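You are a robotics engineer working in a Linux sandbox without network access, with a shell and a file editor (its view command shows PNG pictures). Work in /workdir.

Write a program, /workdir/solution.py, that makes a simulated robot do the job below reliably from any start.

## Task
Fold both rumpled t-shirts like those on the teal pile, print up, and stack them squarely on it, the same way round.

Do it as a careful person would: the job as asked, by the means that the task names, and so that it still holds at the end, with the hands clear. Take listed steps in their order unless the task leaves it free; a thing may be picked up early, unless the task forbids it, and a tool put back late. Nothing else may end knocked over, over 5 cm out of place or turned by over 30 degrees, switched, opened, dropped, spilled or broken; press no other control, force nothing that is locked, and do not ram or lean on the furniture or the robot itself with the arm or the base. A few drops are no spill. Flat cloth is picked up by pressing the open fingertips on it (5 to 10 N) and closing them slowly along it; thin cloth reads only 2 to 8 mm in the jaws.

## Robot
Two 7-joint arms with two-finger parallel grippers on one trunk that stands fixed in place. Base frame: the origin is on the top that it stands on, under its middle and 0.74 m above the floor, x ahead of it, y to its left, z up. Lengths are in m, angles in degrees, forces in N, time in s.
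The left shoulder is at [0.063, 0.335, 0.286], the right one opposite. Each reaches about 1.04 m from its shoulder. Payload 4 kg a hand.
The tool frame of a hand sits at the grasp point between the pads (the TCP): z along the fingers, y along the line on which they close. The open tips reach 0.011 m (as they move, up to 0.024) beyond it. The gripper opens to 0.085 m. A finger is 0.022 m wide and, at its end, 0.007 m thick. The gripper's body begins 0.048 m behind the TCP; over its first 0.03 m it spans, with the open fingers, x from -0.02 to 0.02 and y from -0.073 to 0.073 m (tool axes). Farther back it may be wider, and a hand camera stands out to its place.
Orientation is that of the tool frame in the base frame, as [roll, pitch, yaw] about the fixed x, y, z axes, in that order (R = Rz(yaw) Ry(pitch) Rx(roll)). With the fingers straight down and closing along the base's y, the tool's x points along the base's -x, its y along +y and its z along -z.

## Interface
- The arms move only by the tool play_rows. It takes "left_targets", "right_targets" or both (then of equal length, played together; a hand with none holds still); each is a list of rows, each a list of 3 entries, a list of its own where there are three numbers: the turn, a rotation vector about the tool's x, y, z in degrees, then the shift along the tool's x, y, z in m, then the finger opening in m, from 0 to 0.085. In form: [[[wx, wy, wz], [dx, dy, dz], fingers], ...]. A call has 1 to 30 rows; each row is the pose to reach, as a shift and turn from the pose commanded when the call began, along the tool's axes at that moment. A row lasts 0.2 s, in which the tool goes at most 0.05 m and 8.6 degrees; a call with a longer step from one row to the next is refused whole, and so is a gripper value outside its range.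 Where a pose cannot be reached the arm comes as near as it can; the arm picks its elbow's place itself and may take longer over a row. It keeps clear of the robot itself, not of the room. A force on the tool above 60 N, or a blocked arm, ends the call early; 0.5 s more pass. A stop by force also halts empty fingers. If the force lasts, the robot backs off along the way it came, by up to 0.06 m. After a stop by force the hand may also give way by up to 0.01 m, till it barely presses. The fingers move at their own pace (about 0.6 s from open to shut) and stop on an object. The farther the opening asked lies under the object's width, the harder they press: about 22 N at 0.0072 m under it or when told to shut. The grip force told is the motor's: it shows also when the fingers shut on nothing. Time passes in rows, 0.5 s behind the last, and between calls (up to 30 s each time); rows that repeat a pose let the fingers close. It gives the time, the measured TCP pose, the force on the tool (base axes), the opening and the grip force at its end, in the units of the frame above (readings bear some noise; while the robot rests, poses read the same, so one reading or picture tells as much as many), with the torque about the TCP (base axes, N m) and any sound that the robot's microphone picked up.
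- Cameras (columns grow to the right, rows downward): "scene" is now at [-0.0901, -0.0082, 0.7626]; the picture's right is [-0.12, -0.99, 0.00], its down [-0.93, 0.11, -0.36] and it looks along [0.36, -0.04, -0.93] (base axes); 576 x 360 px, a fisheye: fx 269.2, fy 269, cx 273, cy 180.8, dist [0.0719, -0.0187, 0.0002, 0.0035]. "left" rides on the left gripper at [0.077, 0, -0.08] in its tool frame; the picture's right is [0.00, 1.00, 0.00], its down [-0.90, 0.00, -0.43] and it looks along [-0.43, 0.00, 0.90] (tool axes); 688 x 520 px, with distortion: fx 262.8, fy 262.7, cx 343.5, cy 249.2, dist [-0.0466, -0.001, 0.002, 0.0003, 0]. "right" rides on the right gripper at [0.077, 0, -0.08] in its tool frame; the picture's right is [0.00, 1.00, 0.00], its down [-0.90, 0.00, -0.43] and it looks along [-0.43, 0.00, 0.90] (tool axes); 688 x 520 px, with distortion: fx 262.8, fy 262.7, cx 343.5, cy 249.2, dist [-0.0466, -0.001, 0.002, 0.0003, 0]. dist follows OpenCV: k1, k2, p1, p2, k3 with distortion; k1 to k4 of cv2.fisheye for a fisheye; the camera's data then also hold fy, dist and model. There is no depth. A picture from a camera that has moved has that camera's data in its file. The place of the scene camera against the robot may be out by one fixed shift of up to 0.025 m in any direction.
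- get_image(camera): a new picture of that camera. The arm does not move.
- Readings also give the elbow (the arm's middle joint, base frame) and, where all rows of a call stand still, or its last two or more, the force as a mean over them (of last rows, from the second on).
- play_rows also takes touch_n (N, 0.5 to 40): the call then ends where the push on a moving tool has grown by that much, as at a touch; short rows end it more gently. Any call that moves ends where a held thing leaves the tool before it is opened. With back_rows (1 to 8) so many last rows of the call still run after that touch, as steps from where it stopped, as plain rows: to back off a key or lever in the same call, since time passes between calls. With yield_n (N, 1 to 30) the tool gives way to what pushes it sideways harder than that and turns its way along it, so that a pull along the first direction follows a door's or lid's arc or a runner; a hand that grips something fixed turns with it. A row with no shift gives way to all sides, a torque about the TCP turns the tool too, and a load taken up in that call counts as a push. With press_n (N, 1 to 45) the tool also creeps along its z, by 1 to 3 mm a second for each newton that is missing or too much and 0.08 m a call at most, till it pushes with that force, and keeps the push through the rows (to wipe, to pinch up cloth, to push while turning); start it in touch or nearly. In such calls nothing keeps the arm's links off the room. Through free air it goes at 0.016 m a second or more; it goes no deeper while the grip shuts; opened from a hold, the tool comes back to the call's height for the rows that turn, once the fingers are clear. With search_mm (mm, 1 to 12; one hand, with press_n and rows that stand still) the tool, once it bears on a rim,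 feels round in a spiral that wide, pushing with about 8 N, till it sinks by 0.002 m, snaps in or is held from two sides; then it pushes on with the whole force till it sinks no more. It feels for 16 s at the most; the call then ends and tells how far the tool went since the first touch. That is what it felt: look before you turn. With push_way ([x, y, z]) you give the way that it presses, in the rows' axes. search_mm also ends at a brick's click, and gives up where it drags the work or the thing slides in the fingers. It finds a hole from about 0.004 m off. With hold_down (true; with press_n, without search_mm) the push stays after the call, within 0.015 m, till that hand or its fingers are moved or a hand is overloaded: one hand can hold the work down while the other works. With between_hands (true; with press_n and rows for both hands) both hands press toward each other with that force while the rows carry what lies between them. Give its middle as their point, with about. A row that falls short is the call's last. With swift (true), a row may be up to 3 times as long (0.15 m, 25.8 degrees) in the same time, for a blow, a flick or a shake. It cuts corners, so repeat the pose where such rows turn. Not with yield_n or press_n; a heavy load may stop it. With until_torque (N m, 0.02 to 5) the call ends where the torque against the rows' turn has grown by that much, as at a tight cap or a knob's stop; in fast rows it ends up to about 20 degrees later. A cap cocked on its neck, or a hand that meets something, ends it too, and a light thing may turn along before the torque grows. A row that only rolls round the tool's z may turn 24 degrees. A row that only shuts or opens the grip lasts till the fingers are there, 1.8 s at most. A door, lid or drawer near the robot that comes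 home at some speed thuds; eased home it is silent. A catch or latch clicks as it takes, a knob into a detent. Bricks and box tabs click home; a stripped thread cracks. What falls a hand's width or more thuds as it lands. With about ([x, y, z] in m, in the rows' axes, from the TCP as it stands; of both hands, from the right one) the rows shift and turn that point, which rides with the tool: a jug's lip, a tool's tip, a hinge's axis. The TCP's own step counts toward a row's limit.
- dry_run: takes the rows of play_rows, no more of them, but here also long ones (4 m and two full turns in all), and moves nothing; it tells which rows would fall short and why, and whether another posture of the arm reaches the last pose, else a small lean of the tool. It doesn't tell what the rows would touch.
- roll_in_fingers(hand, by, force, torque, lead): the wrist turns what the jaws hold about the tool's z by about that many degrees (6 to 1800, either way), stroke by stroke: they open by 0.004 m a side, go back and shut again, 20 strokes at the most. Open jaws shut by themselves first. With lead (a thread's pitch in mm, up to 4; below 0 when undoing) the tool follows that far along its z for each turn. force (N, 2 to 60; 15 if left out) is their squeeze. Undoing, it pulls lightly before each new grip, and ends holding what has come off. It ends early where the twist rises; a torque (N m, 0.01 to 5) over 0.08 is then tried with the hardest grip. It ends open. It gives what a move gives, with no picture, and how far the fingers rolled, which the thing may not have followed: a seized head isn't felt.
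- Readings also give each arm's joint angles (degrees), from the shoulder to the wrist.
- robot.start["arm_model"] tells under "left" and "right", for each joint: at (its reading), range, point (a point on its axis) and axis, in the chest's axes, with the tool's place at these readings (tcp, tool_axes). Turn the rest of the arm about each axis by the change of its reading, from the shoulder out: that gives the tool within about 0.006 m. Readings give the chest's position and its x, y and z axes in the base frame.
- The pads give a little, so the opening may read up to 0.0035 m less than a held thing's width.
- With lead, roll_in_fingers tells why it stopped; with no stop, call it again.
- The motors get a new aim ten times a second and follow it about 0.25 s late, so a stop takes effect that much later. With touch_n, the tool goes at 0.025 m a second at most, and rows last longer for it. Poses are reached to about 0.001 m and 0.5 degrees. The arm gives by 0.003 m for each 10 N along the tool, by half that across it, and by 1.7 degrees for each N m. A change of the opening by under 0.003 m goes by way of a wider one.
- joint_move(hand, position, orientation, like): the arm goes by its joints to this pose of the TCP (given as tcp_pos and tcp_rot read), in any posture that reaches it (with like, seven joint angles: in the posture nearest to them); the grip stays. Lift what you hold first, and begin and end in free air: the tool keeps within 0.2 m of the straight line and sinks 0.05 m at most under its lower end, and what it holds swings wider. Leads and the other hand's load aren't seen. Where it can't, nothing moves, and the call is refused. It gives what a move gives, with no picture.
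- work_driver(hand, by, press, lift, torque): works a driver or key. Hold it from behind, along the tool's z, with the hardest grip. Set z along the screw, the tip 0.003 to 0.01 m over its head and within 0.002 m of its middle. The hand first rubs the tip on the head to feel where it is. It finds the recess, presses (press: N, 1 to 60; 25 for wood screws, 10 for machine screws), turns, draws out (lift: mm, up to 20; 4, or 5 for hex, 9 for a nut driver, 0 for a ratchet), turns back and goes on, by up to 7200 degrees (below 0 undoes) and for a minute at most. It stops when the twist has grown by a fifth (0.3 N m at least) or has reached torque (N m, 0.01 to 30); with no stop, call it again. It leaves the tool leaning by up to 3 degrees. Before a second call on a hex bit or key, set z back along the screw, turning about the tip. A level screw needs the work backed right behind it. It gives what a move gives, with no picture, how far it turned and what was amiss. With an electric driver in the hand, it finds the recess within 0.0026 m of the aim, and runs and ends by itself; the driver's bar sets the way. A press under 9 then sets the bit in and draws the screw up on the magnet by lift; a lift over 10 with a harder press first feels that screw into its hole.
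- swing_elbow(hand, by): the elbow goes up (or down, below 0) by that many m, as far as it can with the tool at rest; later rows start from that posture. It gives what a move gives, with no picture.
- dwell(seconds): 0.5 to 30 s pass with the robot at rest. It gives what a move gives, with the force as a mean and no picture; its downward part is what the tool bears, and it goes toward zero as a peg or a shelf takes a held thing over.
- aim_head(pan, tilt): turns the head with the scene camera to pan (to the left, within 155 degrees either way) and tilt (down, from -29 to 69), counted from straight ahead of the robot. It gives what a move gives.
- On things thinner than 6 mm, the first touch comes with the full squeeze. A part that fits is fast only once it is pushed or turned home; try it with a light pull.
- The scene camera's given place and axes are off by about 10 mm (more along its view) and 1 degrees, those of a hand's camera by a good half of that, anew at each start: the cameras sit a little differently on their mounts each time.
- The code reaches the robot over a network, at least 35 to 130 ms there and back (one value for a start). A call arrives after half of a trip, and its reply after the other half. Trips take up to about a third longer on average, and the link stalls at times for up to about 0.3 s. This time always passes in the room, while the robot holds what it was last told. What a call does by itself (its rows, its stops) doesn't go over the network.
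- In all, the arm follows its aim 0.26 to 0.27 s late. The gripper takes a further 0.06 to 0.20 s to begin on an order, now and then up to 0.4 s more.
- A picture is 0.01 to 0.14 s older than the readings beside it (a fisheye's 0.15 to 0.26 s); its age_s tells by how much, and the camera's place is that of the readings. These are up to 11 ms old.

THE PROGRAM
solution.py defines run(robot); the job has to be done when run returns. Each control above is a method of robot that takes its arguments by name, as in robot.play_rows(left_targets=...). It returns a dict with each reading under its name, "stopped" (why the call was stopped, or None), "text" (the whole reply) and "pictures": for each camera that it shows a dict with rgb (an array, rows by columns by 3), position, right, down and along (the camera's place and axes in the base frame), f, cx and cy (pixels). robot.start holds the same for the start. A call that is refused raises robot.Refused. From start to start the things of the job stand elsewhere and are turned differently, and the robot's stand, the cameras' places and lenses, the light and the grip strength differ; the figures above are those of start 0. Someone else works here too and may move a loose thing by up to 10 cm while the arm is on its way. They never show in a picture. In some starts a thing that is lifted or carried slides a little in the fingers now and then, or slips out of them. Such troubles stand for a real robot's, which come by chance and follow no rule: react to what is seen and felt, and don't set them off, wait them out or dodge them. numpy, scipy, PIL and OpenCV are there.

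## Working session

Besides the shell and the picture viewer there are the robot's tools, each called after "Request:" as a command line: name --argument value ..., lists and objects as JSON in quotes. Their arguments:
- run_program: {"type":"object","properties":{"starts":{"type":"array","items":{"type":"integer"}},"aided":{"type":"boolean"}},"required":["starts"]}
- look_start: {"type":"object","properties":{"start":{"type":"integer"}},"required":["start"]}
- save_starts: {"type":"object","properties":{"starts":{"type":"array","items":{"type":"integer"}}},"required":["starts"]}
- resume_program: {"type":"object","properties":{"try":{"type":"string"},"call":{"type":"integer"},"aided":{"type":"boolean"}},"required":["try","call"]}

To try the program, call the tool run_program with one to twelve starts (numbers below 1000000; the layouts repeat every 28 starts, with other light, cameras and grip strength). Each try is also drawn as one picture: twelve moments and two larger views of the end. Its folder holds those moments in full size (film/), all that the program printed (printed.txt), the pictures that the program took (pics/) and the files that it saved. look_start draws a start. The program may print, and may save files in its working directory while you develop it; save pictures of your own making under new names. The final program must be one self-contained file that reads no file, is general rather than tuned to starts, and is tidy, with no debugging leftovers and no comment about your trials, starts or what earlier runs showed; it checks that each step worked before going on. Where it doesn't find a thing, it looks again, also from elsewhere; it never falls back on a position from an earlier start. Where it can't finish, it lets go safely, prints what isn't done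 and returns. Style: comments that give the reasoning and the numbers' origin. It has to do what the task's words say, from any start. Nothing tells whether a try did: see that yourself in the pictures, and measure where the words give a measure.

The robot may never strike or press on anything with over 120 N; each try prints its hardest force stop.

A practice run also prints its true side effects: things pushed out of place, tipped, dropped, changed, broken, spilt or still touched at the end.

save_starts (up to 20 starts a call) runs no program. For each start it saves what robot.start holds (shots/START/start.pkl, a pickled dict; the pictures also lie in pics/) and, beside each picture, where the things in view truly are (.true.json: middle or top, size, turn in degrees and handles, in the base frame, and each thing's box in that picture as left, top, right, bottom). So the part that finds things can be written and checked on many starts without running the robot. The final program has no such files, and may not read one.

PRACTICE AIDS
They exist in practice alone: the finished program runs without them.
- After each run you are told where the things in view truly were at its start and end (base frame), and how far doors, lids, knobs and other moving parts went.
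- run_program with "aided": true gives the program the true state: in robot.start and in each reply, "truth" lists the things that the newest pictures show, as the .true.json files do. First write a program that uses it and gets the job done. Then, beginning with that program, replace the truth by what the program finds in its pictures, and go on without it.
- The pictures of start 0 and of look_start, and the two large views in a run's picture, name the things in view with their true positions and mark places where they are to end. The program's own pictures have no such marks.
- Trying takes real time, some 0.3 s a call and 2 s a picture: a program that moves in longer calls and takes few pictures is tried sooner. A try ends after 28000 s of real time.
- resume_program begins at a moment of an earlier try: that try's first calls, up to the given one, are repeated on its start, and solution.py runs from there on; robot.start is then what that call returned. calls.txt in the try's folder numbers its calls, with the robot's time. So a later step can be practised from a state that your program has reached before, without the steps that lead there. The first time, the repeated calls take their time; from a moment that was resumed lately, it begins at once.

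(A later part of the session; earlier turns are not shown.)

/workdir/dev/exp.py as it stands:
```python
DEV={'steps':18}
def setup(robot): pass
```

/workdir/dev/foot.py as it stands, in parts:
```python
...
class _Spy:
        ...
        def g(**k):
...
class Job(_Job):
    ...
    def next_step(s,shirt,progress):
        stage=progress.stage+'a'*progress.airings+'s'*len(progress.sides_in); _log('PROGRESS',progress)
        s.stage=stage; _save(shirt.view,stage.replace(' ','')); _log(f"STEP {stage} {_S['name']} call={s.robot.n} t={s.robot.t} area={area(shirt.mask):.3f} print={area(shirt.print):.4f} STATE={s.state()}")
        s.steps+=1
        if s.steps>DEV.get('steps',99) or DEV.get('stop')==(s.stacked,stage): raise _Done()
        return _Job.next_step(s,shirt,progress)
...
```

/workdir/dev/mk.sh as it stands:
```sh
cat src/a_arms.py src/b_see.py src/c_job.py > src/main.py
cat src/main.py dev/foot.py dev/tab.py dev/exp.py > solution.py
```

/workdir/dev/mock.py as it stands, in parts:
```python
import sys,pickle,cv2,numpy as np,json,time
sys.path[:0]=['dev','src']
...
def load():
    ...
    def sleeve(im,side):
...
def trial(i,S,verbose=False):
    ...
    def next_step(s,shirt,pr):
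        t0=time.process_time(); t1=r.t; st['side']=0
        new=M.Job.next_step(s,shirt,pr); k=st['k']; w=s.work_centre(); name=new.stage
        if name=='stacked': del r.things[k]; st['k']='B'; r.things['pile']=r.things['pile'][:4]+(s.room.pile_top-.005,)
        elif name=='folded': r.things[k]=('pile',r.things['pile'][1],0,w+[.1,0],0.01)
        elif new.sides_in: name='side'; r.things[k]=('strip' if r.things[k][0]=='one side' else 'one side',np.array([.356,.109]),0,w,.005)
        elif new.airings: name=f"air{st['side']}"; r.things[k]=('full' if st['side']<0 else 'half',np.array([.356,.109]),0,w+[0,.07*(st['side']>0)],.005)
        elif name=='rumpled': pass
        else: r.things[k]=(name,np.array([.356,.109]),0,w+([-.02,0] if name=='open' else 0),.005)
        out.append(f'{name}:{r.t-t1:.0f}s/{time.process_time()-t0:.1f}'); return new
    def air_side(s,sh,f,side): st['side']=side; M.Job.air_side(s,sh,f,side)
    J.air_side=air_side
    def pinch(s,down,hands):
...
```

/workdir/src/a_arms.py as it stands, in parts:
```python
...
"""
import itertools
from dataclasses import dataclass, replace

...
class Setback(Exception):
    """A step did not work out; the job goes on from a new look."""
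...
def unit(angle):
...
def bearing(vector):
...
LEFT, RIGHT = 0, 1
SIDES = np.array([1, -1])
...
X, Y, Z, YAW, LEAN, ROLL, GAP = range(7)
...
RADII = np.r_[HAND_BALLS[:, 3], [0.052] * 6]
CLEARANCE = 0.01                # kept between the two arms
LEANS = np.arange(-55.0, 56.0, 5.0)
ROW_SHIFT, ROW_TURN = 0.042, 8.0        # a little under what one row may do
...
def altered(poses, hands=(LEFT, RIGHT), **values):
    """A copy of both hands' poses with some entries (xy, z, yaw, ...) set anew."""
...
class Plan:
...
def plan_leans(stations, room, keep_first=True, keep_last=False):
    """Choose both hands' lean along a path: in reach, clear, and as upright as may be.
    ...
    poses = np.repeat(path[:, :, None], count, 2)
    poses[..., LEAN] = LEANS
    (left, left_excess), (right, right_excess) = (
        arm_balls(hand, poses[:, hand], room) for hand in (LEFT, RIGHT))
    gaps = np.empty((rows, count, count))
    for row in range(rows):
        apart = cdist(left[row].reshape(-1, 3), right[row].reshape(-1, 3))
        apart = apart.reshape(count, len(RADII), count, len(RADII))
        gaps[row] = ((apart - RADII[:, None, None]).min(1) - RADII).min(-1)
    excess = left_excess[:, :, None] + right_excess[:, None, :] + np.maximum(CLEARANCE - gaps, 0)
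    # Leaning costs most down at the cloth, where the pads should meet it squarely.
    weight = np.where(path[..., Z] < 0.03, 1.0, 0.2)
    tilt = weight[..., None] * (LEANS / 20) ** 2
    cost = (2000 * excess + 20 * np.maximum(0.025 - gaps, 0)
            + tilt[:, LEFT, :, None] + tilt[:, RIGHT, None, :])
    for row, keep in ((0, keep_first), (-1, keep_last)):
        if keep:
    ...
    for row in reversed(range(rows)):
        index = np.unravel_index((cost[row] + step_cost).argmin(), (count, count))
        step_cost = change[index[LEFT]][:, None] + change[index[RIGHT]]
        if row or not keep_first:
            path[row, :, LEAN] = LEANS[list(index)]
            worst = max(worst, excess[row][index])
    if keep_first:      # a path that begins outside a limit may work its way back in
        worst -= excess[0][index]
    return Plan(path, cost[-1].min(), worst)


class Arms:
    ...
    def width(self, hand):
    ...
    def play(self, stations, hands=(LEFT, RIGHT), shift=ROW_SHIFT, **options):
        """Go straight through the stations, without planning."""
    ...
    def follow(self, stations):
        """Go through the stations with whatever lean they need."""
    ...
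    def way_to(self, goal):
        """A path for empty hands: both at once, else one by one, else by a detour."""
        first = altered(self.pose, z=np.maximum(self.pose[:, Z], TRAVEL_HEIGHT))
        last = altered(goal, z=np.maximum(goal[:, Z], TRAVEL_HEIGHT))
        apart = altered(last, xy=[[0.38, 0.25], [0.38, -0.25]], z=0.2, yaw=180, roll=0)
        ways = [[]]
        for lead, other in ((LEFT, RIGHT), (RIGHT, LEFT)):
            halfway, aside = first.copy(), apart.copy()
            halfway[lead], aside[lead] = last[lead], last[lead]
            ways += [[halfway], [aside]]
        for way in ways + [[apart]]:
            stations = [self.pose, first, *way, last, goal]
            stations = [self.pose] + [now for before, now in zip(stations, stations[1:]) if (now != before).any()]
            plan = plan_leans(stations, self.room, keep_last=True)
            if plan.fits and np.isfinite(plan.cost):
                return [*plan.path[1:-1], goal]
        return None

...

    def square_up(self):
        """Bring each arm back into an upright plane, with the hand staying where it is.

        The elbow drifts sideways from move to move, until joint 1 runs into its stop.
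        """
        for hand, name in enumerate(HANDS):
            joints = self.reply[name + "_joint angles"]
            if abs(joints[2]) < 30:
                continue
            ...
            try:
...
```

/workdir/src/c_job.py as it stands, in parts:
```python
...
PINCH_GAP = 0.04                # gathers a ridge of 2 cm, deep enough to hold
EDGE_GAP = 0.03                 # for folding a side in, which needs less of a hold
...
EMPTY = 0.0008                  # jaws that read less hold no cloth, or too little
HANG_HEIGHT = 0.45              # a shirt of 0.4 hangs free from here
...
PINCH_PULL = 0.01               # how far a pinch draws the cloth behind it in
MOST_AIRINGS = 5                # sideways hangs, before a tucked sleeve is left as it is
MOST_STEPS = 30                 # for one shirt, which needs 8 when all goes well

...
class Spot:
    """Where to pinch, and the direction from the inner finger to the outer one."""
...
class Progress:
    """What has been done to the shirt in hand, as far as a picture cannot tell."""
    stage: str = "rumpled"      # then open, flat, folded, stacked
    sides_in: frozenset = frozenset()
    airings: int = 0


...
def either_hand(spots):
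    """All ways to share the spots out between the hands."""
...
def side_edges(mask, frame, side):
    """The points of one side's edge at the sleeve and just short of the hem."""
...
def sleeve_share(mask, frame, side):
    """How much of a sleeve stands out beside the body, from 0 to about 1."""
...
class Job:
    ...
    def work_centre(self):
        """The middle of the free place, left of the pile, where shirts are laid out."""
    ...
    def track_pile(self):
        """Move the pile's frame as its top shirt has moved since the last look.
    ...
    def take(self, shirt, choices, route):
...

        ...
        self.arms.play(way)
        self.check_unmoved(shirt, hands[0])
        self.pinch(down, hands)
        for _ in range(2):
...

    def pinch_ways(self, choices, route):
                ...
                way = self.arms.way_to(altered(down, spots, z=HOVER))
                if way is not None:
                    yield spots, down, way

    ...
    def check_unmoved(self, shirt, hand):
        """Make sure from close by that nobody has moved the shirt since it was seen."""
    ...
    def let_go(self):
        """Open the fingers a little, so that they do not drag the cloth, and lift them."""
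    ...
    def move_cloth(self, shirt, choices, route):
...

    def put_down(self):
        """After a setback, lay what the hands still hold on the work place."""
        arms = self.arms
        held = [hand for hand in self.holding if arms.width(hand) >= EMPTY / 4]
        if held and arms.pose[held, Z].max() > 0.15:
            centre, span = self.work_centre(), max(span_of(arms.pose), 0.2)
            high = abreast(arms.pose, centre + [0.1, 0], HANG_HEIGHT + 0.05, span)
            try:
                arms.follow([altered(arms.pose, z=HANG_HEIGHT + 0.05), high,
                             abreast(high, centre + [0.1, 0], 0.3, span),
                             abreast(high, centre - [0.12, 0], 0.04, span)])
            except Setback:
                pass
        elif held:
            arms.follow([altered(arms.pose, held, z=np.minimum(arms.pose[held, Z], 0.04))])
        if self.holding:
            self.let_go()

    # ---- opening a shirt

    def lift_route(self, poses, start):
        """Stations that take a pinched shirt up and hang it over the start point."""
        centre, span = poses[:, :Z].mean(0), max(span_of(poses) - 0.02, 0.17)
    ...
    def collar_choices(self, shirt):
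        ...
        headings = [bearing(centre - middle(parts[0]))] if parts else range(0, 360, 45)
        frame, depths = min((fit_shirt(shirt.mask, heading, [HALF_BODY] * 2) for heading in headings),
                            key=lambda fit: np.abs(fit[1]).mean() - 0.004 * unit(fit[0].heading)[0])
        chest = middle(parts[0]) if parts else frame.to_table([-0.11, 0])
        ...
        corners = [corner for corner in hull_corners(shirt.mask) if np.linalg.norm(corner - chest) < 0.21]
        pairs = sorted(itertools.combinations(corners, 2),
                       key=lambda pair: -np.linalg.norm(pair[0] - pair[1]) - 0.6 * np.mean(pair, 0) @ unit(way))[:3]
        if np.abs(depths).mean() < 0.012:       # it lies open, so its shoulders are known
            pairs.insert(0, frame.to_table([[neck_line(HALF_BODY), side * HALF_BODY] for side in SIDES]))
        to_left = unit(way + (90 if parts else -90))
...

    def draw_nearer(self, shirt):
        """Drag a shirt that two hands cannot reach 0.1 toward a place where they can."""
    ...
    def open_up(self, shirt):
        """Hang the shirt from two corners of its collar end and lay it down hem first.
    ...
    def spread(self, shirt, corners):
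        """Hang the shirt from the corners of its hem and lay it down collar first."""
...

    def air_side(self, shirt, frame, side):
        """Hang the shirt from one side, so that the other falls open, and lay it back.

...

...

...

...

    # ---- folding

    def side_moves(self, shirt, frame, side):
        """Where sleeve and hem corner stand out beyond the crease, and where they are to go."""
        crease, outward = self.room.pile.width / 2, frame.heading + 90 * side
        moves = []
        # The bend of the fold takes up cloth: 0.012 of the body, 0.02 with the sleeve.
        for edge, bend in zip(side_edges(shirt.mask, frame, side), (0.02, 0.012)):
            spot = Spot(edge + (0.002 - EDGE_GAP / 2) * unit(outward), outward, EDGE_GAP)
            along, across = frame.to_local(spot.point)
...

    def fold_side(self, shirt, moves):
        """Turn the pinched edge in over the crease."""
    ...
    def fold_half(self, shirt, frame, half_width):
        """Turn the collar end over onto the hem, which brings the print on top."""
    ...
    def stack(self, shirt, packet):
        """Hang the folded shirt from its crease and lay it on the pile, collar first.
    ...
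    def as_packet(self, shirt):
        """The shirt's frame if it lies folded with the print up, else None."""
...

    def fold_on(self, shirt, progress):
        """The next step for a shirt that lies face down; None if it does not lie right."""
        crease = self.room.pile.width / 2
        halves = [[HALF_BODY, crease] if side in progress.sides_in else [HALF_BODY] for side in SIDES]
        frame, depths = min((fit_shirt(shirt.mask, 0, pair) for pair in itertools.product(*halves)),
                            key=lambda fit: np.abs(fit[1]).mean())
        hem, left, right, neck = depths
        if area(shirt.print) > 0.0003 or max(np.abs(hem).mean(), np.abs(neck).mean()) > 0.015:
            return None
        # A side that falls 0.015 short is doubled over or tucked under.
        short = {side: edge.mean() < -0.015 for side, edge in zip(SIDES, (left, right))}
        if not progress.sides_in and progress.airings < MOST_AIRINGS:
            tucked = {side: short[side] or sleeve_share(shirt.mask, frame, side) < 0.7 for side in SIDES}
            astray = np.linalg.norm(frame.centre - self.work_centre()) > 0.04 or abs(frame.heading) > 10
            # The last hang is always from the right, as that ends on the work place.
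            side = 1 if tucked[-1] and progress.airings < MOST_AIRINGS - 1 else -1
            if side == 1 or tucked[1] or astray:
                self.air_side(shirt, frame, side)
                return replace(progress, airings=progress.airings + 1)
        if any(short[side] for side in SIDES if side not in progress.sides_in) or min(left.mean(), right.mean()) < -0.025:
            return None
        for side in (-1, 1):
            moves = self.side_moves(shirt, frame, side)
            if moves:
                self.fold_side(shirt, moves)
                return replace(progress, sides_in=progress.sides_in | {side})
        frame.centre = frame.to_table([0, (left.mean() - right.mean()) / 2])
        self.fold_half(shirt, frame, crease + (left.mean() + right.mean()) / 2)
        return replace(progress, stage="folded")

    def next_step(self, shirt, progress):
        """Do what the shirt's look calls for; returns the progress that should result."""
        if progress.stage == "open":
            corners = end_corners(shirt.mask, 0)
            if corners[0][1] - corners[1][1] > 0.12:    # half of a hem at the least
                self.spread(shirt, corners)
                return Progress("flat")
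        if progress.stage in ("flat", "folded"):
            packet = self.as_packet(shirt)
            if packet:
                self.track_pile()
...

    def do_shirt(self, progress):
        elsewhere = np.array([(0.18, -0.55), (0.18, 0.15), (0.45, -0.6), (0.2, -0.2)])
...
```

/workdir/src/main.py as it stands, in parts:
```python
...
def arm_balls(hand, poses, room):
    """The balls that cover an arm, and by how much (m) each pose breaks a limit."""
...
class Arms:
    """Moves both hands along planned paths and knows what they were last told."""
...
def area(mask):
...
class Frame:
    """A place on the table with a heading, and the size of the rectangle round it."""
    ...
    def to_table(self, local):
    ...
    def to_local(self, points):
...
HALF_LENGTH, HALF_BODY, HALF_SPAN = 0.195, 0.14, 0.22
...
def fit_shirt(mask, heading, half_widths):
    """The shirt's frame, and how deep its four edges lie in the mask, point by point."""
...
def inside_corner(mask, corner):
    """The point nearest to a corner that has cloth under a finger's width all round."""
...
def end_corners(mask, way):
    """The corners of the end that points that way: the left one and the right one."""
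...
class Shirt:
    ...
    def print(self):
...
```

```bash
cd /workdir && python3 - <<'EOF'
def rep(a,b,n=1):
    global s
    assert s.count(a)==n,(a,s.count(a)); s=s.replace(a,b)
def between(a,b,new):
    global s
    i=s.index(a); j=s.index(b,i); s=s[:i]+new+s[j:]
s=open('src/a_arms.py').read()
rep('''CLEARANCE = 0.01                # kept between the two arms
''','''# How far apart the balls of the two arms must be. The robot picks the elbows' places, so
# links get 0.012 more, and 0.03 from a gripper, to which the robot gives a wide berth.
BERTHS = RADII[:, None] + RADII
BERTHS[12:] += np.where(np.arange(18) < 11, 0.03, 0.012)
BERTHS = np.maximum(BERTHS, BERTHS.T)
CLEARANCE = 0.01                # kept on top of that
''')
rep("gaps[row] = ((apart - RADII[:, None, None]).min(1) - RADII).min(-1)","gaps[row] = (apart - BERTHS[:, None]).min(1).min(-1)")
open('src/a_arms.py','w').write(s)

s=open('src/c_job.py').read()
rep('''MOST_AIRINGS = 5                # sideways hangs, before a tucked sleeve is left as it is
''','''ASIDE = np.array([0, 0.08])     # room left of the work place, for drawing sleeves out
''')
rep('''    stage: str = "rumpled"      # then open, flat, folded, stacked
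    sides_in: frozenset = frozenset()
    airings: int = 0
''','''    stage: str = "rumpled"      # then open, flat or drawn, folded, stacked
    drawings: int = 0           # how often it has been drawn sideways
    sides_in: frozenset = frozenset()
''')
rep('''        self.check_unmoved(shirt, hands[0])
''','''        if not self.setbacks:       # a high heap can look moved every time
            self.check_unmoved(shirt, hands[0])
''')
between("    def put_down(self):","    # ---- opening a shirt",'''    def put_down(self):
        """After a setback, lay what the hands still hold on the work place."""
        arms = self.arms
        held = [hand for hand in self.holding if arms.width(hand) >= EMPTY / 4]
        if held:
            poses = arms.pose.copy()
            # Across the line between the hands: toward the robot, or away from the pile.
            way = unit(bearing(poses[LEFT, :Z] - poses[RIGHT, :Z]) + 90)
            way *= 0.1 * np.sign(way @ [-1, 0.5])
            over = self.work_centre() + poses[:, :Z] - poses[:, :Z].mean(0)
            high = altered(poses, z=HANG_HEIGHT)
            routes = [[high, altered(high, xy=over - way), altered(high, xy=over - way, z=0.3),
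                       altered(poses, xy=over + way, z=0.04)]] if poses[held, Z].max() > 0.15 else []
            for route in routes + [[altered(poses, held, z=np.minimum(poses[held, Z], self.room.pile_top + 0.03))]]:
                with contextlib.suppress(Setback):
                    arms.follow(route)
                    break
        if self.holding:
            with contextlib.suppress(Setback):
                self.let_go()

''')
rep('''        pairs = sorted(itertools.combinations(corners, 2),
                       key=lambda pair: -np.linalg.norm(pair[0] - pair[1]) - 0.6 * np.mean(pair, 0) @ unit(way))[:3]
        if np.abs(depths).mean() < 0.012:       # it lies open, so its shoulders are known
''','''        pairs = [pair for pair in itertools.combinations(corners, 2) if np.linalg.norm(pair[0] - pair[1]) > 0.14]
        pairs = sorted(pairs, key=lambda pair: -np.linalg.norm(pair[0] - pair[1]) - 0.6 * np.mean(pair, 0) @ unit(way))[:3]
        if area(shirt.mask) > 0.085:    # three quarters open: the outline shows the shoulders
''')
rep('''        frame, depths = min((fit_shirt(shirt.mask, heading, [HALF_BODY] * 2) for heading in headings),
                            key=lambda fit: np.abs(fit[1]).mean() - 0.004 * unit(fit[0].heading)[0])''','''        frame, _ = min((fit_shirt(shirt.mask, heading, [HALF_BODY] * 2) for heading in headings),
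                       key=lambda fit: np.abs(fit[1]).mean() - 0.004 * unit(fit[0].heading)[0])''')
between("    def air_side(self","    # ---- folding",'''    def draw_side(self, shirt, frame, side, hung):
        """Take the shirt by one side and draw it that way, which opens the other side.

        Dragging rolls out a sleeve that is tucked under. What is doubled over on top only
        falls open when the shirt is hung. It goes left of the work place, or back onto it.
        """
        edges = side_edges(shirt.mask, frame, side)
        if hung:        # from nearer to the shoulder, or the collar end would sag into a pleat
            edges[0] = frame.to_table([-0.115, side * 0.175])
        points = np.array([inside_corner(shirt.mask, edge) for edge in edges])
        goal = Frame(self.work_centre() + ASIDE * (side == 1), 0)
        held = frame.to_local(points)
        hang = side * held[:, 1] + HALF_SPAN
        # The free sleeve lands short and is dragged out; the right arm reaches to y = 0.37.
        short = np.clip(0.37 + side * goal.centre[1] - HALF_SPAN, 0, 0.06)

        def route(poses, spots):
            def station(back, height):
                return altered(poses, spots, xy=goal.to_table(held - np.outer(back, [0, side])), z=height,
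                               yaw=poses[list(spots), YAW] - frame.heading)

            if not hung:
                return [altered(poses, spots, z=0.015), station(0, 0.011)]
            return [altered(poses, spots, z=0.06), station(0.55 * hang, 0.8 * hang),
                    station(hang + short, hang + 0.04), station(hang + short - 0.01, hang),
                    station(hang + short / 2 - 0.09, hang - 0.09), station(0.05, 0.035), station(0, 0.011)]

        turns, gap = ((0, -45, 45), PINCH_GAP) if hung else ((90, 45, -45, 0), EDGE_GAP)
        self.move_cloth(shirt, [either_hand([Spot(point, frame.heading + side * turn, gap) for point in points])
                                for turn in turns], route)

''')
rep('''        crease, outward = self.room.pile.width / 2, frame.heading + 90 * side
        moves = []
        # The bend of the fold takes up cloth: 0.012 of the body, 0.02 with the sleeve.
        for edge, bend in zip(side_edges(shirt.mask, frame, side), (0.02, 0.012)):
''','''        # The hem end is made narrower: its flaps then stay down, and it will not show.
        creases = self.room.pile.width / 2 + np.array([0.002, -0.012])
        outward, moves = frame.heading + 90 * side, []
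        # The bend of the fold takes up cloth: 0.012 of the body, 0.02 with the sleeve.
        for edge, crease, bend in zip(side_edges(shirt.mask, frame, side), creases, (0.02, 0.012)):
''')
between("    def fold_on(self","    def do_shirt(",'''    def fold_on(self, shirt, progress):
        """The next step for a shirt that lies face down; None if it does not lie right."""
        crease = self.room.pile.width / 2
        halves = [[HALF_BODY, crease] if side in progress.sides_in else [HALF_BODY] for side in SIDES]
        frame, depths = min((fit_shirt(shirt.mask, 0, pair) for pair in itertools.product(*halves)),
                            key=lambda fit: np.abs(fit[1]).mean())
        hem, left, right, neck = depths
        if area(shirt.print) > 0.0003 or max(np.abs(hem).mean(), np.abs(neck).mean()) > 0.015:
            return None
        # An open side that falls 0.015 short is doubled over; a folded one may be 0.025 in.
        doubled = [side for side, edge in zip(SIDES, (left, right))
                   if edge.mean() < (-0.025 if side in progress.sides_in else -0.015)]
        if not progress.sides_in and progress.drawings < 6:
            astray = frame.centre - self.work_centre()
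            # With less than half of it out, a sleeve would stick out of the folded shirt.
            tucked = progress.drawings < 3 and min(sleeve_share(shirt.mask, frame, side) for side in SIDES) < TUCKED
            if doubled or tucked or np.linalg.norm(astray) > 0.04 or abs(frame.heading) > 10:
                side = -doubled[0] if doubled else -1 if astray[1] > 0.03 else 1
                self.draw_side(shirt, frame, side, hung=bool(doubled))
                return Progress("drawn", progress.drawings + 1)
        if doubled:
            return None
        for side in (-1, 1):
            moves = self.side_moves(shirt, frame, side)
            if moves:
                self.fold_side(shirt, moves)
                return Progress("flat", sides_in=progress.sides_in | {side})
        # Fold along the strip's own middle line, from the hem end to the shoulders.
        off_middle = (left - right) / 2
        at_hem, at_shoulders = off_middle[:4].mean(), off_middle[-4:].mean()
        strip = Frame(frame.to_table([0, (at_hem + at_shoulders) / 2]),
                      frame.heading + np.degrees((at_hem - at_shoulders) / 0.22))
        self.fold_half(shirt, strip, crease + (left + right)[-4:].mean() / 2)
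        return replace(progress, stage="folded")

    def next_step(self, shirt, progress):
        """Do what the shirt's look calls for; returns the progress that should result."""
        if progress.stage in ("flat", "drawn", "folded"):
            packet = self.as_packet(shirt)
            if packet:
                self.track_pile()
                self.stack(shirt, packet)
                return Progress("stacked")
            after = self.fold_on(shirt, progress)
            if after:
                return after
        if progress.stage in ("open", "drawn"):
            corners = end_corners(shirt.mask, 0)
            if corners[0][1] - corners[1][1] > 0.12:    # half of a hem at the least
                self.spread(shirt, corners)
                return Progress("flat", progress.drawings)
        try:
            self.open_up(shirt)
        except OutOfReach:
            self.draw_nearer(shirt)
            return Progress()
        return Progress("open")

''')
rep("MOST_STEPS = 30 ","TUCKED = 0.7\nMOST_STEPS = 30 ")
open('src/c_job.py','w').write(s)
s=open('src/a_arms.py').read()
rep("import itertools\n","import contextlib\nimport itertools\n")
open('src/a_arms.py','w').write(s)
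s=open('dev/foot.py').read()
rep("'a'*progress.airings","str(progress.drawings or '')")
open('dev/foot.py','w').write(s)
s=open('dev/mock.py').read()
rep("elif new.airings:","elif name=='drawn':")
rep("def air_side(s,sh,f,side): st['side']=side; M.Job.air_side(s,sh,f,side)\n    J.air_side=air_side","def draw_side(s,sh,f,side,hung): st['side']=side; M.Job.draw_side(s,sh,f,side,hung or bool(os.environ.get('HUNG')))\n    J.draw_side=draw_side")
rep(".07*(st",".08*(st"); rep("import sys,","import os,sys,")
open('dev/mock.py','w').write(s)
EOF
sh dev/mk.sh; python3 dev/mock.py "[0,5]" v | cut -c1-330 | awk 'NR<=8 || (NR>=17 && NR<=25) || NR>=34'; HUNG=1 python3 dev/mock.py "[0,5]" v | cut -c1-330 | awk 'NR==3||NR==4||NR==17||NR==20||NR==21||NR>=34'
```

```text
    [[0.29, 0.27, 193.772, -5.0, 0.0], [0.34, 0.066, 193.772, 0.0, 0.0]]
    [[0.402, 0.236, 193.684, 0.0, 0.0], [0.458, 0.006, 193.684, 0.0, 0.0]]
    [[0.302, 0.244, 179.344, 0.0, 0.0], [0.556, 0.21, 179.344, 10.0, 0.0]]
Setback: there is no clear way for the hands.
Setback: there is no clear way for the hands.
Setback: there is no clear way for the hands.
Setback: there is no clear way for the hands.
Setback: there is no clear way for the hands.
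Setback: there is no clear way for the hands.
Setback: there is no clear way for the hands.
Setback: there is no clear way for the hands.
Setback: there is no clear way for the hands.
Setback: there is no clear way for the hands.
Setback: there is no clear way for the hands.
Setback: there is no clear way for the hands.
Setback: there is no clear way for the hands.
Setback: there is no clear way for the hands.
    [[0.304, 0.294, 134.078, -5.0, 0.0], [0.554, 0.262, 134.078, 0.0, 0.0]]
    [[0.306, 0.016, 179.164, 0.0, 0.0], [0.546, 0.108, 179.164, 5.0, 0.0]]
    [[0.302, -0.071, 179.081, 0.0, 0.0], [0.557, 0.027, 179.081, 10.0, 0.0]]
    [[0.303, 0.311, 179.314, 0.0, 0.0], [0.563, 0.257, 179.314, 15.0, 0.0]]
    [[0.216, 0.204, 254.935, 20.0, 0.0], [0.214, 0.078, 104.935, -20.0, 0.0]]
    [[0.417, 0.202, 271.667, -5.0, 4.0], [0.418, 0.076, 91.667, 0.0, -4.0]]
    [[0.204, -0.374, 79.466, 10.0, 0.0], [0.286, -0.606, 199.466, 0.0, 0.0]]
    [[0.402, 0.288, 193.57, 0.0, 0.0], [0.458, 0.056, 193.57, 0.0, 0.0]]
    [[0.304, 0.294, 134.087, -5.0, 0.0], [0.554, 0.262, 134.087, 0.0, 0.0]]
    [[0.306, 0.016, 179.05, 0.0, 0.0], [0.55, 0.11, 179.05, 10.0, 0.0]]
    [[0.301, -0.072, 179.088, 0.0, 0.0], [0.557, 0.026, 179.088, 10.0, 0.0]]
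    [[0.304, 0.311, 179.057, 0.0, 0.0], [0.564, 0.256, 179.057, 15.0, 0.0]]
    [[0.217, 0.204, 254.676, 20.0, 0.0], [0.213, 0.078, 104.676, -20.0, 0.0]]
    [[0.417, 0.202, 271.676, -5.0, 4.0], [0.418, 0.076, 91.676, 0.0, -4.0]]
5 t=286 survey 21s e=[-1.   0.8] top=0.040 edge=0.628 0.188x0.174 h=1.2 open:17s/1.1 flat:17s/0.8 air1:10s/1.2 air-1:9s/0.9 side:11s/1.1 side:11s/1.2 folded:12s/1.4 stacked:14s/1.8 open:23s/2.2 flat:17s/0.8 air1:10s/1.1 air-1:9s/0.9 side:11s/1.0 side:11s/1.2 folded:12s/1.3 stacked:14s/1.8
    [[0.266, 0.244, 269.344, 5.0, 0.0], [0.556, 0.21, 269.344, -5.0, 0.0]]
    [[0.28, 0.004, 89.124, 0.0, 0.0], [0.548, 0.058, 269.124, 0.0, 0.0]]
0 t=318 survey 22s e=[-0.2  0.1] top=0.039 edge=0.628 0.186x0.173 h=2.0 open:17s/1.0 flat:17s/0.9 air1:17s/1.7 air-1:17s/2.0 side:11s/1.1 side:11s/1.1 folded:12s/1.4 stacked:14s/1.8 open:23s/1.5 flat:17s/0.8 air1:16s/1.6 air-1:17s/1.9 side:11s/1.1 side:11s/1.1 folded:12s/1.3 stacked:14s/1.8
    [[0.272, 0.294, 269.078, 10.0, 0.0], [0.554, 0.262, 269.078, -5.0, 0.0]]
    [[0.28, 0.054, 269.164, 0.0, 0.0], [0.546, 0.108, 269.164, 0.0, 0.0]]
5 t=318 survey 21s e=[-1.   0.8] top=0.040 edge=0.628 0.188x0.174 h=1.2 open:17s/1.0 flat:17s/0.9 air1:17s/1.7 air-1:16s/1.6 side:11s/1.1 side:11s/1.1 folded:12s/1.4 stacked:14s/2.0 open:23s/2.3 flat:17s/0.8 air1:17s/1.7 air-1:16s/1.6 side:11s/1.0 side:11s/1.1 folded:12s/1.3 stacked:14s/1.7
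```

```bash
cd /workdir && cat > /tmp/dl.py <<'EOF'
import sys; sys.path[:0]=['dev','src']
import mock, main as M, numpy as np
from main import *
ow=M.Arms.way_to
def w(s,goal):
    r=ow(s,goal)
    if r is None:
        print(s.pose.round(3),'\n',goal.round(3))
        op=M.plan_leans
        def spy(st,room,**k):
            p=op(st,room,**k); E=np.array([[arm_balls(h,p.path[i,h],room)[1] for h in (0,1)] for i in range(len(p.path))])
            G=[(cdist(*[arm_balls(h,p.path[i,h],room)[0] for h in (0,1)])-BERTHS) for i in range(len(p.path))]; i=int(np.argmin([g.min() for g in G]))
            print('ex %.3f cost %.0f'%(p.excess,p.cost),'own',E.max(0).round(3),E.argmax(0),'gap %.3f'%G[i].min(),i,len(G),np.unravel_index(G[i].argmin(),(18,18)),p.path[i,:,:5].round(2).tolist()); return p
        M.plan_leans=spy; ow(s,goal); sys.exit()
    return r
M.Arms.way_to=w
mock.trial(0,mock.load())
EOF
python3 /tmp/dl.py
```

```text
[[ 5.53e-01  2.94e-01  6.10e-02  1.80e+02  1.00e+01  0.00e+00  3.50e-02]
 [ 2.99e-01  3.25e-01  6.10e-02  1.80e+02  0.00e+00 -0.00e+00  3.50e-02]] 
 [[ 3.33e-01  9.10e-02  4.20e-01  1.80e+02  5.00e+00  0.00e+00  8.50e-02]
 [ 3.93e-01 -1.96e-01  2.70e-01  1.80e+02  5.00e+00  0.00e+00  8.50e-02]]
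ex 0.005 cost 12 own [0.    0.005] [0 2] gap 0.012 2 17 (np.int64(15), np.int64(11)) [[0.55, 0.29, 0.12, 180.0, 10.0], [0.3, 0.32, 0.12, 180.0, 0.0]]
ex 0.005 cost 17 own [0.    0.005] [0 2] gap 0.011 22 28 (np.int64(0), np.int64(6)) [[0.33, 0.09, 0.42, 180.0, 0.0], [0.36, -0.01, 0.22, 180.0, 25.0]]
ex 0.005 cost 12 own [0.    0.005] [0 2] gap 0.012 2 20 (np.int64(15), np.int64(11)) [[0.55, 0.29, 0.12, 180.0, 10.0], [0.3, 0.32, 0.12, 180.0, 0.0]]
ex 0.005 cost 22 own [0.    0.005] [0 2] gap 0.006 3 28 (np.int64(12), np.int64(11)) [[0.55, 0.29, 0.12, 180.0, 10.0], [0.31, 0.29, 0.13, 180.0, 0.0]]
ex 0.005 cost 12 own [0.    0.005] [0 2] gap 0.011 3 24 (np.int64(15), np.int64(11)) [[0.54, 0.29, 0.13, 180.0, 5.0], [0.31, 0.29, 0.13, 180.0, 0.0]]
ex 0.005 cost 12 own [0.    0.005] [0 2] gap 0.012 2 24 (np.int64(15), np.int64(11)) [[0.55, 0.29, 0.12, 180.0, 10.0], [0.3, 0.32, 0.12, 180.0, 0.0]]
```

```bash
cd /workdir && python3 - <<'EOF'
def rep(a,b,n=1):
    global s
    assert s.count(a)==n,(a,s.count(a)); s=s.replace(a,b)
def between(a,b,new):
    global s
    i=s.index(a); j=s.index(b,i); s=s[:i]+new+s[j:]
s=open('src/a_arms.py').read()
rep('''        """A path for empty hands: both at once, else one by one, else by a detour."""''','''        """A plan for empty hands: both at once, else one by one, else by a detour."""''')
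between("        for way in ways + [[apart]]:","    def square_up",'''        plans = []
        for way in ways + [[apart]]:
            stations = [self.pose, first, *way, last, goal]
            stations = [self.pose] + [now for before, now in zip(stations, stations[1:]) if (now != before).any()]
            plans.append(plan_leans(stations, self.room, keep_last=True))
            plans[-1].path[-1] = goal
            if plans[-1].fits:
                break
        return min(plans, key=lambda plan: plan.excess)

    def travel(self, goal):
        """Take empty hands to the goal, unless they are there."""
        if np.abs(goal - self.pose)[:, :YAW].max() > 0.004 or np.abs(goal - self.pose)[:, YAW:GAP].max() > 2:
            plan = self.way_to(goal)
            if plan.excess > 0.02:      # rather use up the margins than be stuck
                raise Setback("there is no clear way for the hands")
            self.play(plan.path[1:])

''')
rep('''    return Plan(path, cost[-1].min(), worst)''','''    return Plan(path, cost[-1].min(), worst if np.isfinite(cost[-1].min()) else np.inf)''')
open('src/a_arms.py','w').write(s)
s=open('src/c_job.py').read()
rep('''                if way is not None:
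                    yield spots, down, way''','''                if way.fits:
                    yield spots, down, way.path[1:]''')
open('src/c_job.py','w').write(s)
EOF
sh dev/mk.sh; (python3 dev/mock.py "[0,3,7,9,10,13,15]" | cut -c1-330 > /tmp/m1.txt &  python3 dev/mock.py "[4,14,19,21,23,25,26]" | cut -c1-330 > /tmp/m2.txt; wait); cat /tmp/m1.txt /tmp/m2.txt
```

```text
0 t=286 survey 22s e=[-0.2  0.1] top=0.039 edge=0.628 0.186x0.173 h=2.0 open:17s/1.0 flat:17s/0.8 air1:10s/1.0 air-1:9s/0.9 side:11s/1.1 side:11s/1.2 folded:12s/1.3 stacked:14s/1.9 open:23s/1.6 flat:17s/0.8 air1:10s/0.9 air-1:9s/0.9 side:11s/1.1 side:11s/1.1 folded:12s/1.3 stacked:14s/1.7
3 t=286 survey 22s e=[-1.2  0.6] top=0.042 edge=0.630 0.184x0.172 h=2.1 open:17s/1.0 flat:17s/0.8 air1:10s/0.9 air-1:9s/1.1 side:11s/1.3 side:11s/1.2 folded:12s/1.4 stacked:14s/2.0 open:22s/2.2 flat:17s/0.8 air1:10s/1.0 air-1:9s/0.9 side:11s/1.0 side:11s/1.1 folded:12s/1.2 stacked:15s/1.8
7 t=286 survey 22s e=[-0.3 -0. ] top=0.038 edge=0.628 0.186x0.173 h=2.1 open:16s/1.1 flat:17s/0.9 air1:10s/1.1 air-1:9s/0.9 side:11s/1.1 side:11s/1.0 folded:12s/1.3 stacked:14s/1.9 open:22s/2.7 flat:17s/0.8 air1:10s/1.2 air-1:9s/0.9 side:11s/1.1 side:11s/1.1 folded:12s/1.4 stacked:14s/1.8
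9 t=290 survey 21s e=[-0.4 -1.7] top=0.033 edge=0.578 0.190x0.176 h=1.9 open:17s/1.0 flat:17s/1.0 air1:10s/1.0 air-1:9s/1.0 side:11s/1.1 side:11s/1.1 folded:12s/1.3 stacked:14s/1.9 open:23s/1.5 flat:17s/0.9 air1:10s/0.9 air-1:9s/0.9 side:11s/1.0 side:11s/1.1 folded:12s/1.2 stacked:14s/1.7
10 t=285 survey 22s e=[-1.3 -0.2] top=0.037 edge=0.628 0.188x0.175 h=2.1 open:17s/1.1 flat:17s/0.9 air1:10s/1.0 air-1:9s/1.0 side:11s/1.1 side:11s/1.3 folded:12s/1.4 stacked:14s/1.7 open:22s/2.2 flat:17s/0.8 air1:10s/0.9 air-1:9s/1.0 side:11s/1.1 side:11s/1.1 folded:12s/1.4 stacked:14s/1.9
13 t=288 survey 22s e=[-1.3  1.7] top=0.043 edge=0.630 0.184x0.173 h=1.8 open:17s/0.9 flat:17s/0.9 air1:10s/0.9 air-1:9s/0.9 side:11s/1.2 side:11s/1.2 folded:12s/1.4 stacked:14s/2.0 open:22s/2.4 flat:17s/0.8 air1:10s/0.9 air-1:9s/0.9 side:11s/1.0 side:11s/1.1 folded:12s/1.3 stacked:15s/1.8
15 t=286 survey 22s e=[-1.1  0.4] top=0.039 edge=0.630 0.185x0.172 h=2.0 open:18s/1.1 flat:17s/0.9 air1:10s/0.9 air-1:9s/1.1 side:11s/1.1 side:11s/1.2 folded:12s/1.4 stacked:14s/1.8 open:22s/2.8 flat:17s/0.8 air1:10s/0.9 air-1:9s/1.0 side:11s/1.1 side:11s/1.1 folded:12s/1.3 stacked:14s/1.8
4 t=285 survey 22s e=[-0.2  1. ] top=0.040 edge=0.628 0.183x0.171 h=2.2 open:17s/1.0 flat:17s/0.8 air1:10s/1.0 air-1:9s/1.0 side:11s/1.1 side:11s/1.2 folded:12s/1.3 stacked:14s/1.8 open:22s/2.3 flat:17s/0.8 air1:10s/0.8 air-1:9s/0.9 side:11s/1.0 side:11s/1.0 folded:12s/1.3 stacked:14s/1.6
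14 t=288 survey 22s e=[-1.1  0.8] top=0.042 edge=0.630 0.184x0.172 h=1.8 open:17s/0.9 flat:17s/0.9 air1:10s/1.0 air-1:9s/0.9 side:11s/1.2 side:11s/1.2 folded:12s/1.6 stacked:14s/2.0 open:23s/2.2 flat:17s/0.8 air1:10s/1.0 air-1:9s/1.0 side:11s/1.0 side:11s/1.1 folded:12s/1.3 stacked:15s/1.8
19 t=284 survey 21s e=[-1.2 -0.6] top=0.038 edge=0.628 0.188x0.175 h=2.4 open:17s/1.1 flat:17s/0.7 air1:10s/1.0 air-1:9s/1.0 side:11s/1.1 side:11s/1.3 folded:12s/1.3 stacked:14s/1.9 open:22s/2.6 flat:17s/0.8 air1:10s/0.9 air-1:9s/0.9 side:11s/1.0 side:11s/1.1 folded:12s/1.3 stacked:14s/1.8
21 t=287 survey 21s e=[-0.7 -0.4] top=0.037 edge=0.626 0.187x0.174 h=2.1 open:17s/1.0 flat:17s/0.9 air1:10s/1.1 air-1:9s/1.0 side:11s/1.1 side:11s/1.2 folded:12s/1.4 stacked:14s/1.9 open:23s/2.3 flat:17s/0.8 air1:10s/0.9 air-1:9s/0.9 side:11s/1.0 side:11s/1.1 folded:12s/1.2 stacked:14s/1.6
23 t=285 survey 20s e=[-1.2 -0.5] top=0.039 edge=0.630 0.188x0.174 h=1.7 open:17s/1.1 flat:17s/0.9 air1:10s/1.0 air-1:9s/0.9 side:11s/1.1 side:11s/1.1 folded:12s/1.3 stacked:14s/1.9 open:22s/1.6 flat:17s/0.8 air1:10s/1.0 air-1:9s/0.9 side:11s/1.0 side:11s/1.1 folded:12s/1.3 stacked:14s/1.7
25 t=288 survey 21s e=[-1.3  0.4] top=0.040 edge=0.630 0.188x0.176 h=2.1 open:17s/1.0 flat:17s/0.9 air1:10s/1.0 air-1:9s/0.9 side:11s/1.1 side:11s/1.2 folded:12s/1.3 stacked:14s/1.9 open:24s/2.4 flat:17s/0.8 air1:10s/0.9 air-1:9s/0.9 side:11s/1.1 side:11s/1.2 folded:12s/1.3 stacked:14s/1.9
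26 t=285 survey 21s e=[-0.2  1.3] top=0.042 edge=0.630 0.187x0.174 h=1.6 open:17s/1.2 flat:17s/0.9 air1:10s/1.3 air-1:9s/0.9 side:11s/1.1 side:11s/1.1 folded:12s/1.3 stacked:14s/1.9 open:22s/2.8 flat:17s/0.8 air1:10s/1.0 air-1:9s/0.8 side:11s/1.0 side:11s/1.1 folded:12s/1.3 stacked:15s/1.8
```

```bash
cd /workdir && cat > dev/exp.py <<'EOF'
DEV={'steps':20}
def setup(robot): pass
EOF
sh dev/mk.sh
```

```text
(no output)
```

Request:
run_program --starts '[4,7,10,19,14]'

```text
start 4: the program ran to its end; ended at 386 s after 179 calls; force stops 0; side effects: none; picture: runs/017_start4/film.png
truly, at the start (base frame, m): teal t-shirt middle [0.214, 0.194, 0.009]; teal t-shirt middle [0.212, -0.519, 0.009]; folded teal t-shirt middle [0.443, -0.196, 0.03], turned -89.0 degrees; folded teal t-shirt middle [0.45, -0.202, 0.01], turned -91.0 degrees
truly, at the end (base frame, m): teal t-shirt middle [0.436, -0.195, 0.052]; teal t-shirt middle [0.438, -0.196, 0.075]; folded teal t-shirt middle [0.443, -0.196, 0.03], turned -89.0 degrees; folded teal t-shirt middle [0.45, -0.202, 0.01], turned -91.0 degrees

start 7: the program ran to its end; ended at 386 s after 177 calls; force stops 0; side effects: none; picture: runs/017_start7/film.png
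truly, at the start (base frame, m): teal t-shirt middle [0.232, 0.163, 0.009]; teal t-shirt middle [0.197, -0.535, 0.009]; folded teal t-shirt middle [0.443, -0.146, 0.03], turned -89.0 degrees; folded teal t-shirt middle [0.45, -0.152, 0.01], turned -91.0 degrees
truly, at the end (base frame, m): teal t-shirt middle [0.441, -0.147, 0.051]; teal t-shirt middle [0.441, -0.145, 0.074]; folded teal t-shirt middle [0.442, -0.146, 0.03], turned -88.0 degrees; folded teal t-shirt middle [0.449, -0.152, 0.01], turned -91.0 degrees

start 10: the program ran to its end; ended at 357 s after 162 calls; force stops 0; side effects: none; picture: runs/017_start10/film.png
truly, at the start (base frame, m): teal t-shirt middle [0.181, 0.19, 0.009]; teal t-shirt middle [0.216, -0.547, 0.009]; folded teal t-shirt middle [0.443, -0.196, 0.03], turned -89.0 degrees; folded teal t-shirt middle [0.45, -0.202, 0.01], turned -91.0 degrees
truly, at the end (base frame, m): teal t-shirt middle [0.442, -0.204, 0.051]; teal t-shirt middle [0.438, -0.199, 0.075]; folded teal t-shirt middle [0.442, -0.196, 0.03], turned -88.0 degrees; folded teal t-shirt middle [0.449, -0.202, 0.01], turned -91.0 degrees

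start 19: the program ran to its end; ended at 420 s after 195 calls; force stops 0; side effects: none; picture: runs/017_start19/film.png
truly, at the start (base frame, m): teal t-shirt middle [0.193, 0.213, 0.009]; teal t-shirt middle [0.156, -0.511, 0.009]; folded teal t-shirt middle [0.443, -0.196, 0.03], turned -89.0 degrees; folded teal t-shirt middle [0.45, -0.202, 0.01], turned -91.0 degrees
truly, at the end (base frame, m): teal t-shirt middle [0.444, -0.199, 0.053]; teal t-shirt middle [0.44, -0.194, 0.075]; folded teal t-shirt middle [0.443, -0.196, 0.03], turned -89.0 degrees; folded teal t-shirt middle [0.45, -0.202, 0.01], turned -91.0 degrees

start 14: the program ran to its end; ended at 472 s after 202 calls; force stops 0; side effects: none; picture: runs/017_start14/film.png
truly, at the start (base frame, m): teal t-shirt middle [0.229, 0.203, 0.009]; teal t-shirt middle [0.158, -0.559, 0.009]; folded teal t-shirt middle [0.443, -0.196, 0.03], turned -89.0 degrees; folded teal t-shirt middle [0.45, -0.202, 0.01], turned -91.0 degrees
truly, at the end (base frame, m): teal t-shirt middle [0.446, -0.205, 0.054]; teal t-shirt middle [0.47, 0.078, 0.014]; folded teal t-shirt middle [0.443, -0.196, 0.03], turned -89.0 degrees; folded teal t-shirt middle [0.45, -0.202, 0.01], turned -91.0 degrees
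```

```bash
cd /workdir; SKIP=2 W=200 H=205 python3 dev/sheet.py /tmp/a.png 9 runs/017_start4 runs/017_start7 runs/017_start10; SKIP=2 W=200 H=205 python3 dev/sheet.py /tmp/b.png 9 runs/017_start19 runs/017_start14; grep -E "^(PILE|SLEEVE|STEP)" runs/017_start{4,7,10,19,14}/log.txt | sed 's/STATE=.*//; s/runs.017_//; s/.log.txt//' | awk '/STEP/{printf "\n%s %s ",$1,$3; next} {sub(/^[^:]*:/,""); printf "%s ",$0}' | grep -E "SLEEVE|PILE"
```

```text
PILE [0.441, -0.197, 0.443, 0.187, 0.169] 
start4:STEP v04_flat.png SLEEVE 1 0.41 SLEEVE -1 0.47 
start4:STEP v05_drawn1.png SLEEVE 1 0.43 SLEEVE -1 0.96 
start4:STEP v06_drawn2.png SLEEVE 1 0.67 SLEEVE -1 1.03 
start4:STEP v11_foldedss.png PILE [0.44, -0.197, 0.442, 0.187, 0.17] PILE [0.442, -0.194, 3.224, 0.182, 0.188] 
start4:STEP v16_flat.png SLEEVE 1 0.57 SLEEVE -1 0.47 
start4:STEP v17_drawn1.png SLEEVE 1 0.57 SLEEVE -1 1.23 
start4:STEP v18_drawn2.png SLEEVE 1 0.75 SLEEVE -1 1.01 
start4:STEP v21_foldedss.png PILE [0.442, -0.194, 3.746, 0.183, 0.189] PILE [0.443, -0.197, 3.92, 0.183, 0.191] PILE [0.441, -0.148, 0.969, 0.187, 0.169] 
start7:STEP v04_flat.png SLEEVE 1 0.55 SLEEVE -1 1.03 
start7:STEP v05_drawn1.png SLEEVE 1 0.51 SLEEVE -1 1.18 
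start7:STEP v06_drawn2.png SLEEVE 1 0.73 SLEEVE -1 1.0 
start7:STEP v09_foldedss.png PILE [0.441, -0.147, 0.405, 0.186, 0.169] PILE [0.449, -0.15, -1.073, 0.19, 0.183] 
start7:STEP v14_flat.png SLEEVE 1 0.35 SLEEVE -1 0.29 
start7:STEP v15_drawn1.png SLEEVE 1 0.44 SLEEVE -1 0.73 
start7:STEP v16_drawn2.png SLEEVE 1 0.78 SLEEVE -1 0.67 
start7:STEP v21_foldedss.png PILE [0.449, -0.15, -0.831, 0.19, 0.183] PILE [0.448, -0.147, -2.797, 0.183, 0.191] PILE [0.441, -0.198, 0.51, 0.185, 0.169] 
start10:STEP v04_flat.png SLEEVE 1 0.61 SLEEVE -1 0.0 
start10:STEP v05_drawn1.png SLEEVE 1 0.57 SLEEVE -1 1.22 
start10:STEP v06_drawn2.png SLEEVE 1 0.75 SLEEVE -1 0.9 
start10:STEP v09_foldedss.png PILE [0.442, -0.198, 0.376, 0.185, 0.168] PILE [0.453, -0.204, 0.215, 0.195, 0.178] 
start10:STEP v14_flat.png SLEEVE 1 0.81 SLEEVE -1 0.41 
start10:STEP v15_drawn1.png SLEEVE 1 0.81 SLEEVE -1 0.74 
start10:STEP v16_drawn2.png SLEEVE 1 0.81 SLEEVE -1 0.75 
start10:STEP v19_foldedss.png PILE [0.452, -0.204, 0.14, 0.195, 0.178] PILE [0.448, -0.201, -1.401, 0.193, 0.177] PILE [0.441, -0.198, 0.733, 0.185, 0.168] 
start19:STEP v04_flat.png SLEEVE 1 0.43 SLEEVE -1 0.13 
start19:STEP v05_drawn1.png SLEEVE 1 0.46 SLEEVE -1 0.81 
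start19:STEP v06_drawn2.png SLEEVE 1 0.63 SLEEVE -1 0.84 
start19:STEP v11_foldedss.png PILE [0.441, -0.198, 0.292, 0.185, 0.168] PILE [0.443, -0.2, 2.573, 0.175, 0.179] 
start19:STEP v16_flat.png SLEEVE 1 0.13 SLEEVE -1 0.28 
start19:STEP v17_drawn1.png SLEEVE 1 0.15 SLEEVE -1 0.86 
start19:STEP v18_drawn2.png SLEEVE 1 0.08 SLEEVE -1 1.01 
start19:STEP v23_foldedss.png PILE [0.444, -0.201, 1.384, 0.175, 0.179] PILE [0.443, -0.195, 0.808, 0.172, 0.195] PILE [0.44, -0.2, 0.603, 0.192, 0.174] 
start14:STEP v04_flat.png SLEEVE 1 0.41 SLEEVE -1 0.0 
start14:STEP v05_drawn1.png SLEEVE 1 0.35 SLEEVE -1 0.9 
start14:STEP v06_drawn2.png SLEEVE 1 0.95 SLEEVE -1 0.89 
start14:STEP v09_foldedss.png PILE [0.44, -0.2, 0.604, 0.191, 0.174] PILE [0.447, -0.204, 1.131, 0.189, 0.208] 
start14:STEP v16_flat.png SLEEVE 1 0.36 SLEEVE -1 0.0 
start14:STEP v18_flat1.png SLEEVE 1 0.2 SLEEVE -1 0.49 
start14:STEP v19_drawn2.png SLEEVE 1 1.1 SLEEVE -1 0.4 
```

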